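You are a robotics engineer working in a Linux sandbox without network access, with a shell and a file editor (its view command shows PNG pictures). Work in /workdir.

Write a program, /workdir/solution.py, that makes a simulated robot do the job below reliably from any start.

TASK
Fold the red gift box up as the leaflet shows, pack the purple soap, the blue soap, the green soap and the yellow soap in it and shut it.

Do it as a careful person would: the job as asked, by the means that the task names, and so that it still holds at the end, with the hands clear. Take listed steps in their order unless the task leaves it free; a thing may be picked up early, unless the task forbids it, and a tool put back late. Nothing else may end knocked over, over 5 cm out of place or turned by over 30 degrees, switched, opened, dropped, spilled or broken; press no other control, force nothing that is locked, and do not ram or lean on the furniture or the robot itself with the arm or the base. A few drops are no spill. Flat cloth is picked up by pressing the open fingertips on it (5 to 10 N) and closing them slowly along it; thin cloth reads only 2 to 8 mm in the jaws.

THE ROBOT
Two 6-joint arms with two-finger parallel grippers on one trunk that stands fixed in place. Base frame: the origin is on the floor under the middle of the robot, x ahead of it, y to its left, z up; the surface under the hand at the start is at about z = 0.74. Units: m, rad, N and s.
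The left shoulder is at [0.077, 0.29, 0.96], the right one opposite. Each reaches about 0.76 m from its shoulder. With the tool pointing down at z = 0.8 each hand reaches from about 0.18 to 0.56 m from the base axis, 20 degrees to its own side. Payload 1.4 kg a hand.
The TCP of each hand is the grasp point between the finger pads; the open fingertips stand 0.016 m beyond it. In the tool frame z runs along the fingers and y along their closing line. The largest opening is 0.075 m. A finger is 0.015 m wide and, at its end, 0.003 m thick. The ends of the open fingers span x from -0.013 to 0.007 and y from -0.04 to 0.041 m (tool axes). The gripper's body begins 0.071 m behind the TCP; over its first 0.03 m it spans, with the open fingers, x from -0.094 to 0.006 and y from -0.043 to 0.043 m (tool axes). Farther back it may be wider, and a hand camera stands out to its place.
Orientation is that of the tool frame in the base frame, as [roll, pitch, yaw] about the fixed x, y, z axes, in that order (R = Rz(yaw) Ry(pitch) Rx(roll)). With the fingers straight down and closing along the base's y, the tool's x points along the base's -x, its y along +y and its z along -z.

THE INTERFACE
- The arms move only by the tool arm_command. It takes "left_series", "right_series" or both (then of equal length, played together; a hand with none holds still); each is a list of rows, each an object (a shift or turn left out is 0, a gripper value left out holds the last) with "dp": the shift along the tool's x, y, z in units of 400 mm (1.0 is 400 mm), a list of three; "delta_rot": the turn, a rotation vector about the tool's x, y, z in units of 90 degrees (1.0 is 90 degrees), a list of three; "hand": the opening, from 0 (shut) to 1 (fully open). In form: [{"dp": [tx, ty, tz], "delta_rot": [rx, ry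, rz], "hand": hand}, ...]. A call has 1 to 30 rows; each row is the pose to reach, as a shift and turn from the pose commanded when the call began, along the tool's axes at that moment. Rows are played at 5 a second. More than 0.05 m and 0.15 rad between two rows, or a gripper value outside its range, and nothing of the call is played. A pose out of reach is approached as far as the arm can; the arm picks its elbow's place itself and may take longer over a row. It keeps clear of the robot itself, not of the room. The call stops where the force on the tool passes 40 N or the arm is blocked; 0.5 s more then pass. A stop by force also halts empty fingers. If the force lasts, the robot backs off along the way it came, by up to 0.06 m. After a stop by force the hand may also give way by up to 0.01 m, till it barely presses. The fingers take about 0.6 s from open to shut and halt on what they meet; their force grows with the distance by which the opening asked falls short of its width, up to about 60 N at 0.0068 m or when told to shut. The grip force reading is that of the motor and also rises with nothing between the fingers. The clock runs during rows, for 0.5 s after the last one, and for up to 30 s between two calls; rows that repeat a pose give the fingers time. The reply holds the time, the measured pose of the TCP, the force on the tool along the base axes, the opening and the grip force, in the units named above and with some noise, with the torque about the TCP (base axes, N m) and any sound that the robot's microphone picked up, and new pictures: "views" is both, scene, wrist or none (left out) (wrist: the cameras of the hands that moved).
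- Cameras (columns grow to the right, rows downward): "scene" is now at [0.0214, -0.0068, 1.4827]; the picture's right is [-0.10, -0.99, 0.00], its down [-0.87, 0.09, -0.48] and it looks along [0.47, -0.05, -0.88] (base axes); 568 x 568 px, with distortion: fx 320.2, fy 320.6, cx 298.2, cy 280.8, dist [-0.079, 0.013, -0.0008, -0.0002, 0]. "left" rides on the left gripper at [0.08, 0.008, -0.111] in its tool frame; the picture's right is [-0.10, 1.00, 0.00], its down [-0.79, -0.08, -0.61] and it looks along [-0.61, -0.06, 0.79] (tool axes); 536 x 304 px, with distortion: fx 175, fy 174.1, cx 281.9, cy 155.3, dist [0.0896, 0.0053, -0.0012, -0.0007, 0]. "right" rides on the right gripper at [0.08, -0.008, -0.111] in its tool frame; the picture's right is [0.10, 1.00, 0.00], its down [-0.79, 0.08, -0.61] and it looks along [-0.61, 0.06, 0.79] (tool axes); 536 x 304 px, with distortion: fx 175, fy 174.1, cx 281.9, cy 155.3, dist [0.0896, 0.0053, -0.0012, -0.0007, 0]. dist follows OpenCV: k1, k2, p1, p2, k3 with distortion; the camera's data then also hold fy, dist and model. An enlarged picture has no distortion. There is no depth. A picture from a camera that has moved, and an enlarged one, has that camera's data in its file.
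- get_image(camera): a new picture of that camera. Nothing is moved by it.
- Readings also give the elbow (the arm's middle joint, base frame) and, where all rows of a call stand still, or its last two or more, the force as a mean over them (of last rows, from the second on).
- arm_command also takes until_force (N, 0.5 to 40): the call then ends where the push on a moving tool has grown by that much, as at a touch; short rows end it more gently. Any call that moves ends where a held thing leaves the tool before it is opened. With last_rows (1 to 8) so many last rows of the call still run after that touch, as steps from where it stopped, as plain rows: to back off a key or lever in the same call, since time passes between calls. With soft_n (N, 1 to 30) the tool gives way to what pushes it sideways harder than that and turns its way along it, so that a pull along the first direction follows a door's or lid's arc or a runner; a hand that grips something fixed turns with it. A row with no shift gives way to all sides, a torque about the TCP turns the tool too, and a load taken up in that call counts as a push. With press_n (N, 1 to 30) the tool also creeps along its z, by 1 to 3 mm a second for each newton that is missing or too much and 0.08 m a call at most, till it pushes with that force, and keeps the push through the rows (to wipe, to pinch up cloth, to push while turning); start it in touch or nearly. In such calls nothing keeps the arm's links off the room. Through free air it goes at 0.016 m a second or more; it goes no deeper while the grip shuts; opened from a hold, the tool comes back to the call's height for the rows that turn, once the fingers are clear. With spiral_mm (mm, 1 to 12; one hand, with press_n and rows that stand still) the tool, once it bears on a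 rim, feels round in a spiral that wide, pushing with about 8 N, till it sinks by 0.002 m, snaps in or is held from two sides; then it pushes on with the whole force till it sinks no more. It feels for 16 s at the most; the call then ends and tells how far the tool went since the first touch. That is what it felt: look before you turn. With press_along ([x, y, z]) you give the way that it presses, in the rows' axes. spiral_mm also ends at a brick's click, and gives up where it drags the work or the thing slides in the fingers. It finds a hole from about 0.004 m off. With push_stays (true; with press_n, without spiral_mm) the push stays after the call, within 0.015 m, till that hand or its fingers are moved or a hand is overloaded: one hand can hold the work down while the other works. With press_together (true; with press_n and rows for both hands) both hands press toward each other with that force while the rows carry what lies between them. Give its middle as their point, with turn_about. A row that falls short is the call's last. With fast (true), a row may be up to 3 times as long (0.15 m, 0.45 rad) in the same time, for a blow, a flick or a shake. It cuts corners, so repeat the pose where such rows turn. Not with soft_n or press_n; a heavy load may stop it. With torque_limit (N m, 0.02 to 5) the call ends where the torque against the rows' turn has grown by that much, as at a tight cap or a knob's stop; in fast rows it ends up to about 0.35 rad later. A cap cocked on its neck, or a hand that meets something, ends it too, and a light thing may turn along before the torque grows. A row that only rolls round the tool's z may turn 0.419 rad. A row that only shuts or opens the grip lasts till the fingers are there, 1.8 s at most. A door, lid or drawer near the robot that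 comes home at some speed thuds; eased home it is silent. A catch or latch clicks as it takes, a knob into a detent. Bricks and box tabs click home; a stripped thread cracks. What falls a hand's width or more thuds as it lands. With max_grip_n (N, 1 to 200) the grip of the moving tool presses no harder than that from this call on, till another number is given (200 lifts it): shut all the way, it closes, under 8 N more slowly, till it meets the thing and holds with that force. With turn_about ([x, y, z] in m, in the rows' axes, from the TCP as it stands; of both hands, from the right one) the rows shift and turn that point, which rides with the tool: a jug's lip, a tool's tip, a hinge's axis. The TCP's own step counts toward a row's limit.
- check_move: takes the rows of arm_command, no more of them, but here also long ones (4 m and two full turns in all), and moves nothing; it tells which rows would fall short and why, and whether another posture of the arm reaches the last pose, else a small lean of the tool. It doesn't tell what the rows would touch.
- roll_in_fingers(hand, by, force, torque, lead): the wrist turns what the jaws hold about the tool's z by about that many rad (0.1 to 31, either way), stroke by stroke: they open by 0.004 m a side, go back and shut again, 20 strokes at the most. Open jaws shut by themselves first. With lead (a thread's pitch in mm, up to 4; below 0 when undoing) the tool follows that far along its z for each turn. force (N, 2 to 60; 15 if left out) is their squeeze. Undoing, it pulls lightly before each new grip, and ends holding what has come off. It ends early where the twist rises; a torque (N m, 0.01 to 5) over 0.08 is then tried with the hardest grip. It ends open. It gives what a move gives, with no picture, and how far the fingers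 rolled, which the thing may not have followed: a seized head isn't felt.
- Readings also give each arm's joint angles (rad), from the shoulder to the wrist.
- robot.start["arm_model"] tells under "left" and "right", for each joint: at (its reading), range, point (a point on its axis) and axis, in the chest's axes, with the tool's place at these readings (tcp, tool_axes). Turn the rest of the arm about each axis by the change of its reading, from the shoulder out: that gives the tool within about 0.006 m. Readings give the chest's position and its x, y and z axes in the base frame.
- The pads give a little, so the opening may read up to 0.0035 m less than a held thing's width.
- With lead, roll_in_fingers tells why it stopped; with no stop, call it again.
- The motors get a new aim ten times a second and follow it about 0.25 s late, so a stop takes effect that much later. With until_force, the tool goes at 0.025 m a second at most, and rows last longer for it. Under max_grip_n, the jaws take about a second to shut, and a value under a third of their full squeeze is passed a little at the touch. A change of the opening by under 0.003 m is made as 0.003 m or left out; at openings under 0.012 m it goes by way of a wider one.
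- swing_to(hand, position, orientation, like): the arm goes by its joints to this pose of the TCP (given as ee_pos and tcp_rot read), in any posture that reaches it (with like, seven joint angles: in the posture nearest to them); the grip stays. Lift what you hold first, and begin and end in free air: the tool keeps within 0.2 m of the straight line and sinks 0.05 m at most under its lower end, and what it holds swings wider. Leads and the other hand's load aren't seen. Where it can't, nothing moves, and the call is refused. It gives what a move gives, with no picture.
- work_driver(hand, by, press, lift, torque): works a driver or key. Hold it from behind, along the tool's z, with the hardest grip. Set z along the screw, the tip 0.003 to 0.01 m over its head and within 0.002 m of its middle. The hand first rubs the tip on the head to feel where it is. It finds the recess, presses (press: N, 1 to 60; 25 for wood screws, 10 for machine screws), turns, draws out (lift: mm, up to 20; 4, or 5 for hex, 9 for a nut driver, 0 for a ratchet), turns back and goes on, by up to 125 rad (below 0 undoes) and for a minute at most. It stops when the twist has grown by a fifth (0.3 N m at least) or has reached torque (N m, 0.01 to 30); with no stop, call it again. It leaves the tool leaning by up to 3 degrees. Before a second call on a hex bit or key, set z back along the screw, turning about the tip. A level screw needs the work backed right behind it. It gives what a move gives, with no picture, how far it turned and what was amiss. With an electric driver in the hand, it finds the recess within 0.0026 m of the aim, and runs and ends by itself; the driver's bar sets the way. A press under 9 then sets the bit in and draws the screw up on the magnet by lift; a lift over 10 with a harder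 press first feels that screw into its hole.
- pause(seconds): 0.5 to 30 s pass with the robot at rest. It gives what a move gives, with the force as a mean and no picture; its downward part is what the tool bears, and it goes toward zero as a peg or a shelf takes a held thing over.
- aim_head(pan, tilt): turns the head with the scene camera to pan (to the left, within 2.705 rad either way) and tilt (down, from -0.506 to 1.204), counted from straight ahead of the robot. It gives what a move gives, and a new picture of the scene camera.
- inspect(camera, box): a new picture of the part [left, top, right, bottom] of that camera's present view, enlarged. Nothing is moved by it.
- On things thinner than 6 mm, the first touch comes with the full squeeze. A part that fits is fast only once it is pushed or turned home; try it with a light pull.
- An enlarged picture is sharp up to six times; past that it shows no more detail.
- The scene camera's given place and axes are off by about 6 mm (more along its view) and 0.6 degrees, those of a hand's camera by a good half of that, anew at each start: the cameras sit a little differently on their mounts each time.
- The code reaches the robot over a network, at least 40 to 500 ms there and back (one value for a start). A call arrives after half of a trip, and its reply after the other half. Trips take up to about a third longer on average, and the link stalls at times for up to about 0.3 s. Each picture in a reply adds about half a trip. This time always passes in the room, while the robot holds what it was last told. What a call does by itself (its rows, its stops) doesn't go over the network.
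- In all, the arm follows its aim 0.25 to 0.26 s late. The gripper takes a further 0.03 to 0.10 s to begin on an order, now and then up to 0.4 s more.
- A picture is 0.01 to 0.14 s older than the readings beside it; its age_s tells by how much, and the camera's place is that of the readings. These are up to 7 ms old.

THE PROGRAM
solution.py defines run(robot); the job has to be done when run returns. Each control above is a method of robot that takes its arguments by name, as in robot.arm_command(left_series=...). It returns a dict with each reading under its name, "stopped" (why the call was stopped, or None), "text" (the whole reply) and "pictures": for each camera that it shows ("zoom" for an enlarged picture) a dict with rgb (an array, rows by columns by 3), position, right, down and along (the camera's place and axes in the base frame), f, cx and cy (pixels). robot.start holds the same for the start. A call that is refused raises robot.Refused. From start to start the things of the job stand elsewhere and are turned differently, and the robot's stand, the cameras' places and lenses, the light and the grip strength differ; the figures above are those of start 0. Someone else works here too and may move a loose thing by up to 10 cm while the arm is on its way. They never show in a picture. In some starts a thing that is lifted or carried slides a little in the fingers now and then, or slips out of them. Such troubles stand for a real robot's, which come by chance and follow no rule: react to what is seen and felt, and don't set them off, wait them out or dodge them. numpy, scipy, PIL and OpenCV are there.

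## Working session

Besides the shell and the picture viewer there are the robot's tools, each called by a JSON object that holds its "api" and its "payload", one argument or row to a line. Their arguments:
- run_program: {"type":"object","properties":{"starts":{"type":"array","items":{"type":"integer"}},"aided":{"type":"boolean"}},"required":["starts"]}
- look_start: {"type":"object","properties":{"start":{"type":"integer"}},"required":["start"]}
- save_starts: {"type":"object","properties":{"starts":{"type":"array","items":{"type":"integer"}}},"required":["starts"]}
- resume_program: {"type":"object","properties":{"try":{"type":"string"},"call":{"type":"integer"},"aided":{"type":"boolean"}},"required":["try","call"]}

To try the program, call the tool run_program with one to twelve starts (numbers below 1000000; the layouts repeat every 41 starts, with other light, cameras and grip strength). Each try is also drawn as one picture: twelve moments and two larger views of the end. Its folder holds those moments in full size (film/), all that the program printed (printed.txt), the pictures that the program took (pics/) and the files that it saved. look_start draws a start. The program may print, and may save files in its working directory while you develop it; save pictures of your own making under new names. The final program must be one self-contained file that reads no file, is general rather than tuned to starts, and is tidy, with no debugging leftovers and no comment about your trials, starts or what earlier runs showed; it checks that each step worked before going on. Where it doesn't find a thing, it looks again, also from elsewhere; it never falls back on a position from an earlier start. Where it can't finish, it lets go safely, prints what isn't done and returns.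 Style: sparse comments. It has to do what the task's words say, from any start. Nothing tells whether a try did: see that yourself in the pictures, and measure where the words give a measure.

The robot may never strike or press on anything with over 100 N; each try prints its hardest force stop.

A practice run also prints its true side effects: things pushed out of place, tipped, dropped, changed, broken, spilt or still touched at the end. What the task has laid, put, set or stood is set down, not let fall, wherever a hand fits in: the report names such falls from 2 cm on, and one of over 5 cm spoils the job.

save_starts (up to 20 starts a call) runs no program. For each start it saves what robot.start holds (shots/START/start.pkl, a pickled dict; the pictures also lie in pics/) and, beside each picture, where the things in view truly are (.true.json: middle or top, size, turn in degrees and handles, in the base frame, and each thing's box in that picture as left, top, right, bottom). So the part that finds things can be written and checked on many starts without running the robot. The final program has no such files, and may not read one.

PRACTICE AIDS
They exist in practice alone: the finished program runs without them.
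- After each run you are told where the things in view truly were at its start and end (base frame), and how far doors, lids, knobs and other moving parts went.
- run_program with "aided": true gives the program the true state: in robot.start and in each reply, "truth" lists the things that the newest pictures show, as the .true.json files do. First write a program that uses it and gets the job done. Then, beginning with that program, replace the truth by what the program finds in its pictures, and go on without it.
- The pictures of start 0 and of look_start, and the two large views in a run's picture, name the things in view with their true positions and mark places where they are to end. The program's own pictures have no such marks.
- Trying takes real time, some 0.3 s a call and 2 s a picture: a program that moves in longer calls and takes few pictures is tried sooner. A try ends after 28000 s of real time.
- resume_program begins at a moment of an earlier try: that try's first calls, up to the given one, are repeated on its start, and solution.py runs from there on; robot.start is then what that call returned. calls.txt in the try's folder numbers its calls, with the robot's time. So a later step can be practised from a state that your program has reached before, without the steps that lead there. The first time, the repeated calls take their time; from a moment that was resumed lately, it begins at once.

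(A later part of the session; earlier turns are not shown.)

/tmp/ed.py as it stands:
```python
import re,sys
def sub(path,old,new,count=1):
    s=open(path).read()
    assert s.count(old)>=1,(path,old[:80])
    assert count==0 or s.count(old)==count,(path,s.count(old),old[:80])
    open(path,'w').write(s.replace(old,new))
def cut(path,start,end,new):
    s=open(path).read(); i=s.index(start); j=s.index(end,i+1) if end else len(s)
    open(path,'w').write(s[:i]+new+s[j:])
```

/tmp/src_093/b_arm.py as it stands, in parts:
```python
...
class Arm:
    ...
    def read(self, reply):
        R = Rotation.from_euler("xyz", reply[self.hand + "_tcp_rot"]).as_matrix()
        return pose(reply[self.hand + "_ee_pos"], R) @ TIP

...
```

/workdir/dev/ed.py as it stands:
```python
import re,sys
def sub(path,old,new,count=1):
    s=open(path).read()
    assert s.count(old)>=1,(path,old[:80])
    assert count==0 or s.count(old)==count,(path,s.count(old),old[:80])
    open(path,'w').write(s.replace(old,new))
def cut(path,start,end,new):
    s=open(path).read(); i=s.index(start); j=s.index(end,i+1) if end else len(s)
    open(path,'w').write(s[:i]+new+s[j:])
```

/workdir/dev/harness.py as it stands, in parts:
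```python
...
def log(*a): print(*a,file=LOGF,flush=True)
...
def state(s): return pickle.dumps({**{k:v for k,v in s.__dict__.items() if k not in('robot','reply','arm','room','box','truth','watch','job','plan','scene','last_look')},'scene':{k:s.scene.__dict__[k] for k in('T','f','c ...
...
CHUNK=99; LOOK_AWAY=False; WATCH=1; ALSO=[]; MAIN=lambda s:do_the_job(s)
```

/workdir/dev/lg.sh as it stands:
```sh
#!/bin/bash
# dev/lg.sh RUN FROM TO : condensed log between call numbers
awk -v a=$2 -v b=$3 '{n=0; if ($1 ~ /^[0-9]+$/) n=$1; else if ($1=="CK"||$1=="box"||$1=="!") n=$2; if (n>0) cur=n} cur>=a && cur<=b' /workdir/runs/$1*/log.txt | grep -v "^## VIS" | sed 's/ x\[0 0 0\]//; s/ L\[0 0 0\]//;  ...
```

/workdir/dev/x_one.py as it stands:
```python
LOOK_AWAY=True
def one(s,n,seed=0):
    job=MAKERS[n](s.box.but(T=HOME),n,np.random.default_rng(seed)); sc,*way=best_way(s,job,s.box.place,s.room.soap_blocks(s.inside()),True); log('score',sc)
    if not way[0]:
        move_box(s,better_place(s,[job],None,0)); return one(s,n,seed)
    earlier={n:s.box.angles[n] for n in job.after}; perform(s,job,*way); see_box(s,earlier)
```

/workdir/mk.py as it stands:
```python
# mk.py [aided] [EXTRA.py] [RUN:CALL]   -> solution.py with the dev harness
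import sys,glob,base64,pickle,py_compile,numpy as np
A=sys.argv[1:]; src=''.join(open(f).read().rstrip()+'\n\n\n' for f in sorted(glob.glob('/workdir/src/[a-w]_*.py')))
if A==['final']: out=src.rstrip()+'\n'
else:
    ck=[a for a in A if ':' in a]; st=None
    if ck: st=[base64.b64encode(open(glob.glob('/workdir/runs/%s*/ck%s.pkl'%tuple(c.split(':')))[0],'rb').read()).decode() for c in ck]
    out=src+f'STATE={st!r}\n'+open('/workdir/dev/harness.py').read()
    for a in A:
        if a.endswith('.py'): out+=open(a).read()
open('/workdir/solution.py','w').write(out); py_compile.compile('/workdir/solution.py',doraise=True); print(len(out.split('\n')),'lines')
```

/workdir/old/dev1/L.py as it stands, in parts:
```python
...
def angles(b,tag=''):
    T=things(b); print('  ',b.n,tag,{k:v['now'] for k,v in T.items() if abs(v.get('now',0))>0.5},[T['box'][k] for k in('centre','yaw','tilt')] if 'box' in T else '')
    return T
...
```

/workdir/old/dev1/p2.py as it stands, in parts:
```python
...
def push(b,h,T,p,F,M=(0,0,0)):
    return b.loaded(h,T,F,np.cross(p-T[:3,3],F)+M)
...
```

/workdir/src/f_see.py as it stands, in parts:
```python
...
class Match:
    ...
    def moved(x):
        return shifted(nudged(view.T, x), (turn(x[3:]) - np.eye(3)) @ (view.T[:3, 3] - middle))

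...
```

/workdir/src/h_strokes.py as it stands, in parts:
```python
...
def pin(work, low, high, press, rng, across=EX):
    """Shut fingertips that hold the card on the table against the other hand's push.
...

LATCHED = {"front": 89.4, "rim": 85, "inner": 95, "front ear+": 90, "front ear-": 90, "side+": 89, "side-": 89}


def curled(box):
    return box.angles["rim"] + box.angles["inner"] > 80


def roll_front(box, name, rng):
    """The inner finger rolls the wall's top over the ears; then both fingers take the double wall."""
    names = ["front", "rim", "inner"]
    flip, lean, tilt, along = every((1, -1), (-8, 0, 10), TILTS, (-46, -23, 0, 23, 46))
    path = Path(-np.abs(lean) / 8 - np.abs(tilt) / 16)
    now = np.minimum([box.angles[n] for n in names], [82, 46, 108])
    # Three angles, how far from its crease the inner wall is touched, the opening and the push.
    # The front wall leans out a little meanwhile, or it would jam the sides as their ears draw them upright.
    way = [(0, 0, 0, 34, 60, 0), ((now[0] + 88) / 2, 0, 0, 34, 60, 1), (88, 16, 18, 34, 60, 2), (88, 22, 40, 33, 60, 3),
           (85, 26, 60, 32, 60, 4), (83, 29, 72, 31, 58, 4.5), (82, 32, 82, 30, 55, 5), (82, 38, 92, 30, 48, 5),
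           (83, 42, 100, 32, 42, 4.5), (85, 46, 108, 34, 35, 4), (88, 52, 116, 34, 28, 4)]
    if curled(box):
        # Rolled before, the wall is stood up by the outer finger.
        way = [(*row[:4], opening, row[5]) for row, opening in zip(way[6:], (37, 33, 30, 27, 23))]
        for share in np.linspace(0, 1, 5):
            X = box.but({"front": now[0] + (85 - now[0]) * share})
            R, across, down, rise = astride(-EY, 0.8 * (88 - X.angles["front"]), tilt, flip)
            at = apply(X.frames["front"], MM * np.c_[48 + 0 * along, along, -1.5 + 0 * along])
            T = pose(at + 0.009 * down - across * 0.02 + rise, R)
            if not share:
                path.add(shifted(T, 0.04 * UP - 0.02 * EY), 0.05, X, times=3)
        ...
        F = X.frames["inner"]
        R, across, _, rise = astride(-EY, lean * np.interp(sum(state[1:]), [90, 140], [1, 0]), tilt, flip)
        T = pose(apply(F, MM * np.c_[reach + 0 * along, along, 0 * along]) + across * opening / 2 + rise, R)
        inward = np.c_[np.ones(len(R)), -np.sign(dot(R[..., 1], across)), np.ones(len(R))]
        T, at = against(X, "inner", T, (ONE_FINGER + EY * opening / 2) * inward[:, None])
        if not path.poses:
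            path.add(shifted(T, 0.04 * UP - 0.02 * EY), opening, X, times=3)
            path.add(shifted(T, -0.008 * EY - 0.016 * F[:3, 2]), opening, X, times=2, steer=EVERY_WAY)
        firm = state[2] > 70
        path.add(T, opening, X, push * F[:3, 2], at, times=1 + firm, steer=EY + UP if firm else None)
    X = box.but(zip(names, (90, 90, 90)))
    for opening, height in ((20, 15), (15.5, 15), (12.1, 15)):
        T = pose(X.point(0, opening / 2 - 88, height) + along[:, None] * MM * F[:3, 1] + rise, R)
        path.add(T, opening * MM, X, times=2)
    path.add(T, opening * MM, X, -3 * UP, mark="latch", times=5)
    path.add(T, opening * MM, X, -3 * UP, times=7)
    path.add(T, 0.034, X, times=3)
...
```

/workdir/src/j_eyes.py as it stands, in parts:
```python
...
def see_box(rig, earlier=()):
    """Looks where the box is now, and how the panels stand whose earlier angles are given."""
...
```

```bash
cd /workdir && dev/lg.sh 095_start89 286 380 200 | sed 's/be+ .*side-/side-/; s/be- .*//' ; echo; dev/lg.sh 096_start94 227 380 200| sed 's/be+ .*side-/side-/; s/be- .*//' | head -30
```

```text
box 287 100,273,1 moved [-0. 0.] 0.0 err [-2. 0.] 0.3 [0.02] front 42/41 rim 4/1 inner 9/18 side+ 83/81 fe+ 76/78 side- 81 fe- 82 
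CK 287 stand
draw left [ 7. -6. -5.] lean 1
289 2 w0 g40 e[0 0 0] F[-1 0 1]
290 4 press w0 g39 e[0 1 -1] L[0 0 -2] F[0 -1 2]
291 6 w0 g40 e[-1 -1 -1] L[0 0 -3] F[1 1 4]
292 8 press w0 g39 e[-1 -1 -1] L[0 0 -4] F[0 0 4]
293 10 deepest w0 g39 e[3 0 0] L[0 0 -4] F[4 0 9]
294 10 deepest w0 g39 e[2 0 -1] L[0 0 -4] F[2 -1 9]
295 10 deepest w0 g39 e[2 0 -1] L[0 0 -4] F[3 -1 7]
296 10 deepest w0 g39 e[1 0 -1] L[0 0 -4] F[3 0 7]
297 12 w0 g39 e[0 1 0] F[1 -1 3]
298 14 w0 g39 e[-4 -1 -3] F[1 0 -1]
CK 299 stand
draw left [-8. 7. -6.] lean 2
301 2 w0 g40 e[1 0 1] F[4 1 1]
302 4 press w0 g39 e[2 0 -2] L[0 0 -2] F[4 2 1]
303 6 w0 g39 e[3 1 -3] L[0 0 -3] F[-1 -1 1]
304 8 press w0 g40 e[3 0 -3] L[0 0 -4] F[1 0 3]
305 10 deepest w0 g38 e[-2 0 0] L[0 0 -4] F[-4 -1 8] t-2
306 10 deepest w0 g38 e[-2 0 0] L[0 0 -4] F[-3 -2 8] t-2
307 10 deepest w0 g39 e[-2 0 0] L[0 0 -4] F[-4 -2 7] t-2
308 10 deepest w0 g40 e[-2 -1 0] L[0 0 -4] F[-3 -1 7] t-2
309 12 w0 g39 e[-1 0 0] F[-6 -2 3] t-2
310 14 w0 g39 e[7 2 -3] F[-1 1 -3] t-2
box 312 100,272,1 moved [0. 1.] 0.3 err [-3. 1.] 0.6 [0.03] front 33/17 rim 2/1 inner 4/18 side+ 89/87 fe+ 75/76 side- 85 fe- 82 
CK 312 before front
job front left z [-0.5 0. -0.87] x [ 0.9 0. -0.5] p [ 46. -86.] | pin [-12. 33.] [ 0.17 -0.29 -0.94] from 33,2,4
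316 2 33,2,4 w60 g0 e[1 0 -1] F[-2 -1 0] | e[0 1 1] F[0 1 2]
317 4 33,2,4 w59 g0 e[1 -1 5] F[6 4 19] | e[-1 1 2] F[-2 2 11]
318 4 33,2,4 w59 g0 e[0 -1 5] F[9 5 27] t-5 | e[-1 1 2] F[0 0 10]
319 4 33,2,4 w59 g0 e[1 0 3] F[10 6 32] t-9 | e[0 1 2] F[0 1 9]
321 6 61,2,4 true 20,1,18,87,87,76,82 d [-3. -1.] w60 g0 e[-2 3 -14] L[0 1 0] F[-2 -2 -1] t-12 | e[0 1 2] F[-1 0 18]
323 8 88,22,40 true 81,11,78,80,84,88,88 d [-3. -1.] w59 g0 e[-4 4 -11] L[0 2 -3] F[-1 -1 4] t-12 | e[1 3 1] F[0 -1 22] t2
325 10 83,29,72 true 85,12,106,84,84,89,89 d [-3. -1.] w60 g0 e[-3 3 -13] L[0 0 -4] F[0 0 6] t-12 | e[1 3 1] F[-1 -1 22] t2
327 11 83,29,72 true 85,12,107,84,84,89,89 d [-3. -1.] w60 g1 e[-3 3 -13] L[0 0 -4] F[-1 0 4] t-12 | e[1 3 1] F[-1 -1 21] t2
329 13 82,32,82 true 86,12,112,85,85,89,89 d [-3. -1.] w55 g1 e[-3 6 -10] L[0 -1 -5] x[3 0 7] F[-1 3 5] t-12 | e[-1 0 2] F[2 2 22] t2
331 15 82,38,92 true 89,11,127,87,87,90,90 d [-3. -1.] w48 g1 e[-2 4 -10] L[0 -3 -4] x[3 0 7] F[-1 3 5] t-12 | e[-1 0 2] F[2 0 22] t2
333 17 83,42,100 true 90,14,133,88,88,90,90 d [-3. -1.] w42 g1 e[-2 3 -9] L[0 -3 -3] x[3 0 7] F[1 2 7] t-12 | e[-1 0 2] F[2 0 22] t3
335 19 85,46,108 true 90,20,132,88,88,90,90 d [-2. -2.] w36 g2 e[-4 5 -9] L[0 -3 -2] x[3 0 7] F[2 4 6] t-12 | e[-1 0 2] F[2 -2 22] t3
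337 21 88,52,116 true 90,28,130,88,88,90,90 d [-3. -3.] w28 g3 e[-3 8 -8] L[0 -4 -1] x[3 0 7] F[0 6 6] t-12 | e[-1 0 2] F[2 0 21] t3
338 23 90,90,90 w21 g4 e[-7 3 -7] F[2 -1 7] t-12 | e[-1 0 3] F[0 0 18] t3
339 25 90,90,90 w16 g6 e[-7 2 -8] F[2 0 3] t-12 | e[-1 0 3] F[-1 -1 19] t3
! 340 stopped in row 2 (left hand): the held thing left the tool; the commanded pose is now the measured one
341 27 90,90,90 w12 g4 e[-7 1 -9] F[1 1 4] t-12 | e[0 1 1] F[1 -1 22] t3
343 29 90,90,90 true 90,53,122,89,89,90,90 d [-3. -3.] w12 g3 e[-7 0 -9] L[0 0 -3] F[-2 1 4] t-12 | e[1 3 0] F[-1 -1 21] t3
345 31 90,90,90 true 90,53,122,89,89,90,90 d [-3. -3.] w12 g3 e[-7 0 -9] L[0 0 -3] F[-2 1 4] t-12 | e[-1 4 -1] F[-1 -3 -2] t3
347 32 latch 90,90,90 true 90,53,122,89,89,90,90 d [-3. -3.] w12 g3 e[-7 0 -9] L[0 0 -3] F[-2 0 4] t-12 | e[-1 3 -1] F[0 0 -2] t3
press right [-58. -84. 52.] z [ 0.17 -0.29 -0.94] x [ 0.45 0.87 -0.19]
349 2 w0 g39 e[0 1 3] F[0 -1 1]
! 350 stopped in row 2 (left hand): the held thing left the tool; the commanded pose is now the measured one
351 4 press w0 g40 e[0 0 3] L[0 0 -10] F[-2 3 21] t-3
352 6 w0 g40 e[1 3 -3] L[0 0 -19] F[0 3 27]
353 8 press w0 g39 e[1 3 -3] L[0 0 -24] F[-2 0 32]
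! 354 heard: click, click
355 10 w0 g39 e[1 2 1] F[-1 -2 7]
356 12 w0 g40 e[1 3 -7] F[-1 0 -2]
true 89,88,91
360 36 90,90,90 true 89,88,91,89,89,90,90 d [-3. -3.] w12 g0 e[-6 0 -10] L[0 0 -3] F[-1 0 -1] t-12 | e[-2 -2 2] F[-1 0 2]
362 38 90,90,90 true 89,88,91,89,89,90,90 d [-3. -3.] w12 g0 e[-6 0 -10] L[0 0 -3] F[-1 -1 -1] t-12 | e[-2 1 2] F[-2 4 12]
363 40 90,90,90 w34 g0 e[-13 -2 -6] F[0 0 -1] t-12 | e[-2 1 1] F[-1 -1 23]
364 42 90,90,90 w34 g0 e[-13 -2 -6] F[1 0 -1] t-12 | e[-2 1 1] F[0 0 23]
365 44 90,90,90 w34 g0 e[-11 -2 -5] F[-1 -1 -1] t-12 | e[-2 1 1] F[-1 1 22] t2
366 46 90,90,90 w34 g0 e[-10 -1 -5] F[0 -1 -1] t-12 | e[-3 -1 1] F[1 2 0] t2
367 47 90,90,90 w34 g0 e[-10 -1 -5] F[-1 -1 -1] t-12 | e[-1 0 1] F[-1 -1 -2] t2
box 370 101,273,1 moved [-1. -1.] -0.1 err [-3. -1.] 0.5 [0.02] side- 89 fe- 90 
## DONE
CK 373 end

box 228 194,-122,-12 moved [-0. 0.] -0.1 err [ 1. -0.] 0.2 [0.03] front 37 rim 7 inner 16/15 side+ 77/78 fe+ 75 side- 82/81 fe- 79 
CK 228 stand
draw right [14. -3. -7.] lean 1
230 2 w0 g42 e[-1 2 0] F[-2 -3 0]
231 4 press w0 g42 e[-1 0 0] L[0 0 -2] F[1 3 1]
232 6 w0 g42 e[-2 0 -1] L[0 0 -3] F[1 1 3]
233 8 press w0 g42 e[-2 0 -1] L[0 0 -4] F[1 2 4]
234 10 w0 g42 e[3 0 2] L[0 0 -4] F[3 3 7]
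235 11 deepest w0 g42 e[3 0 2] L[0 0 -4] F[3 2 8]
236 11 deepest w0 g42 e[2 0 1] L[0 0 -4] F[3 1 7]
237 11 deepest w0 g42 e[1 1 1] L[0 0 -4] F[4 2 7]
238 11 deepest w0 g42 e[0 1 2] L[0 0 -4] F[4 2 5]
239 13 w0 g42 e[-1 1 2] F[2 3 2]
240 15 w0 g42 e[-4 -2 -2] F[0 -1 -1]
CK 241 stand
draw right [-10. 2. -5.] lean 2
243 2 w0 g42 e[-2 1 0] F[-5 -5 1]
244 4 press w0 g42 e[1 1 -1] L[0 0 -2] F[5 6 1]
245 6 w0 g42 e[3 2 -3] L[0 0 -3] F[-2 -4 1]
246 8 press w0 g42 e[3 2 -3] L[0 0 -4] F[-2 -3 3]
247 10 deepest w0 g42 e[-4 0 2] L[0 0 -4] F[-5 -5 6]
248 10 deepest w0 g42 e[-4 0 2] L[0 0 -4] F[-5 -3 6]
249 10 deepest w0 g42 e[-3 0 1] L[0 0 -4] F[-5 -3 6]
250 10 deepest w0 g42 e[-3 1 1] L[0 0 -4] F[-5 -4 5]
251 12 w0 g42 e[5 2 2] F[-4 -3 1]
252 14 w0 g42 e[9 2 0] F[5 5 1]
box 254 191,-123,-12 moved [3. 2.] 0.4 err [1. 1.] -0.3 [0.11] front 20 rim 5 inner 12/15 side+ 86/86 fe+ 73 side- 85/85 fe- 79 
CK 254 tow_box
tow_box 191,-123,-12 -> 170,-168,-11
box 260 172,-167,-11 moved [-1. -2.] 0.2 err [1. 1.] 0.4 [0.02] front 15 rim 4 inner 10 side+ 85/86 fe+ 74 side- 85/84 fe- 80 
```

```bash
cd /workdir && cat > /tmp/e5.py <<'EOF'
exec(open('dev/ed.py').read())
H='src/h_strokes.py'
cut(H,'    # Three angles, how far from its crease','    if curled(box):','    way = ROLL\n')
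sub(H,'''def curled(box):''','''# Three angles, how far from its crease the inner wall is touched, the opening and the push.
ROLL = [(0, 0, 0, 34, 60, 0), (64, 0, 0, 34, 60, 1), (88, 16, 18, 34, 60, 2), (88, 22, 40, 33, 60, 3),
        (85, 26, 60, 32, 60, 4), (83, 29, 72, 31, 58, 4.5), (82, 32, 82, 30, 55, 5), (82, 38, 92, 30, 48, 5),
        (83, 42, 100, 32, 42, 4.5), (85, 46, 108, 34, 35, 4), (88, 52, 116, 34, 28, 4)]


def curled(box):''')
sub(H,'''LATCHED = {"front": 89.4, "rim": 85, "inner": 95, "front ear+": 90, "front ear-": 90, "side+": 89, "side-": 89}


# Three''','''LATCHED = {"front": 89.4, "rim": 85, "inner": 95, "front ear+": 90, "front ear-": 90, "side+": 89, "side-": 89}
# Three''')
sub(H,'firm = state[2] > 70','firm = sum(state) > 180')
sub(H,'now = np.minimum([box.angles[n] for n in names], [82, 46, 108])','now = np.minimum([box.angles[n] for n in names], [82, 46, 70])')
EOF
python /tmp/e5.py
cat > dev/x_lab.py <<'EOF'
WATCH=2; CHUNK=2; ALSO=['side+','side-','front ear+','front ear-']
ROLL = [(0, 0, 0, 34, 60, 0), (64, 0, 0, 34, 60, 1), (86, 4, 30, 34, 60, 2), (88, 6, 56, 33, 60, 3),
        (88, 8, 78, 33, 60, 3.5), (88, 10, 94, 33, 58, 4), (88, 11, 108, 34, 55, 4), (88, 12, 120, 35, 48, 4),
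        (89, 15, 128, 36, 42, 4), (90, 22, 130, 37, 35, 4), (90, 32, 130, 37, 28, 4)]
def MAIN(s):
    log('restored',s.n); see_box(s); one(s,'inner')
EOF
cat > dev/rl.sh <<'EOF'
#!/bin/bash
grep -E "true|job|stopped in|heard|^  box|press (left|right)" /workdir/runs/$1*/log.txt | grep -v "held thing" | sed 's/ d \[[^]]*\]//; s/ L\[[^]]*\]//; s/ x\[0 0 0\]//; s/ | e.*//; s/ | pin.*//; s/^ *//; s/  */ /g; s/be+ .*side-/side-/; s/ be- .*//; s/moved.*\] front/front/; s/(the read.*//' | awk '{k=$0; sub(/^[0-9]+ [0-9]+ /,"",k); sub(/ w[0-9].*/,"",k); if (k!=p) print; p=k}' | cut -c1-130
EOF
chmod +x dev/rl.sh; python mk.py dev/x_one.py dev/x_lab.py 093_start89:286 093_start94:227 093_start90:294
```

```text
2793 lines
```

```bash
cd /workdir && ls && ls dev src && cat dev/x_lab.py && cat dev/x_one.py && cat dev/rl.sh && wc -l src/* solution.py
```

```text
__pycache__
dev
mk.py
old
pics
runs
shots
solution.py
src
start0
dev:
S.py
ck.py
dry.py
ed.py
fake.py
harness.py
jobs.py
lay.pkl
lay.py
lg.sh
mont.py
obs.py
prise.py
probe.pkl
rl.sh
sides.py
stub.py
t20.py
t21.py
t22.py
t23.py
t24.py
t25.py
t30.py
t31.py
t32.py
t33.py
t34.py
t40.py
t41.py
t50.py
t51.py
t52.py
t53.py
t54.py
t55.py
t56.py
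t57.py
t58.py
t59.py
t60.py
t61.py
t62.py
t63.py
t64.py
t65.py
top.py
tows.py
v1.py
v2.py
v3.py
v4.py
v5.py
v6.py
x_arms.py
x_front.py
x_full.py
x_lab.py
x_one.py
x_press.py
x_roll.py
x_run.py
x_seat.py
x_shut.py
x_shut2.py
x_sides.py

src:
a_math.py
b_arm.py
c_box.py
d_room.py
e_camera.py
f_see.py
g_rig.py
h_strokes.py
i_plan.py
j_eyes.py
k_fold.py
l_soap.py
m_main.py
WATCH=2; CHUNK=2; ALSO=['side+','side-','front ear+','front ear-']
ROLL = [(0, 0, 0, 34, 60, 0), (64, 0, 0, 34, 60, 1), (86, 4, 30, 34, 60, 2), (88, 6, 56, 33, 60, 3),
        (88, 8, 78, 33, 60, 3.5), (88, 10, 94, 33, 58, 4), (88, 11, 108, 34, 55, 4), (88, 12, 120, 35, 48, 4),
        (89, 15, 128, 36, 42, 4), (90, 22, 130, 37, 35, 4), (90, 32, 130, 37, 28, 4)]
def MAIN(s):
    log('restored',s.n); see_box(s); one(s,'inner')
LOOK_AWAY=True
def one(s,n,seed=0):
    job=MAKERS[n](s.box.but(T=HOME),n,np.random.default_rng(seed)); sc,*way=best_way(s,job,s.box.place,s.room.soap_blocks(s.inside()),True); log('score',sc)
    if not way[0]:
        move_box(s,better_place(s,[job],None,0)); return one(s,n,seed)
    earlier={n:s.box.angles[n] for n in job.after}; perform(s,job,*way); see_box(s,earlier)
#!/bin/bash
grep -E "true|job|stopped in|heard|^  box|press (left|right)" /workdir/runs/$1*/log.txt | grep -v "held thing" | sed 's/ d \[[^]]*\]//; s/ L\[[^]]*\]//; s/ x\[0 0 0\]//; s/ | e.*//; s/ | pin.*//; s/^ *//; s/  */ /g; s/be+ .*side-/side-/; s/ be- .*//; s/moved.*\] front/front/; s/(the read.*//' | awk '{k=$0; sub(/^[0-9]+ [0-9]+ /,"",k); sub(/ w[0-9].*/,"",k); if (k!=p) print; p=k}' | cut -c1-130
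    95 src/a_math.py
   153 src/b_arm.py
    91 src/c_box.py
   111 src/d_room.py
   113 src/e_camera.py
   294 src/f_see.py
   171 src/g_rig.py
   557 src/h_strokes.py
   128 src/i_plan.py
   166 src/j_eyes.py
   281 src/k_fold.py
   332 src/l_soap.py
   104 src/m_main.py
  2792 solution.py
  5388 total
```

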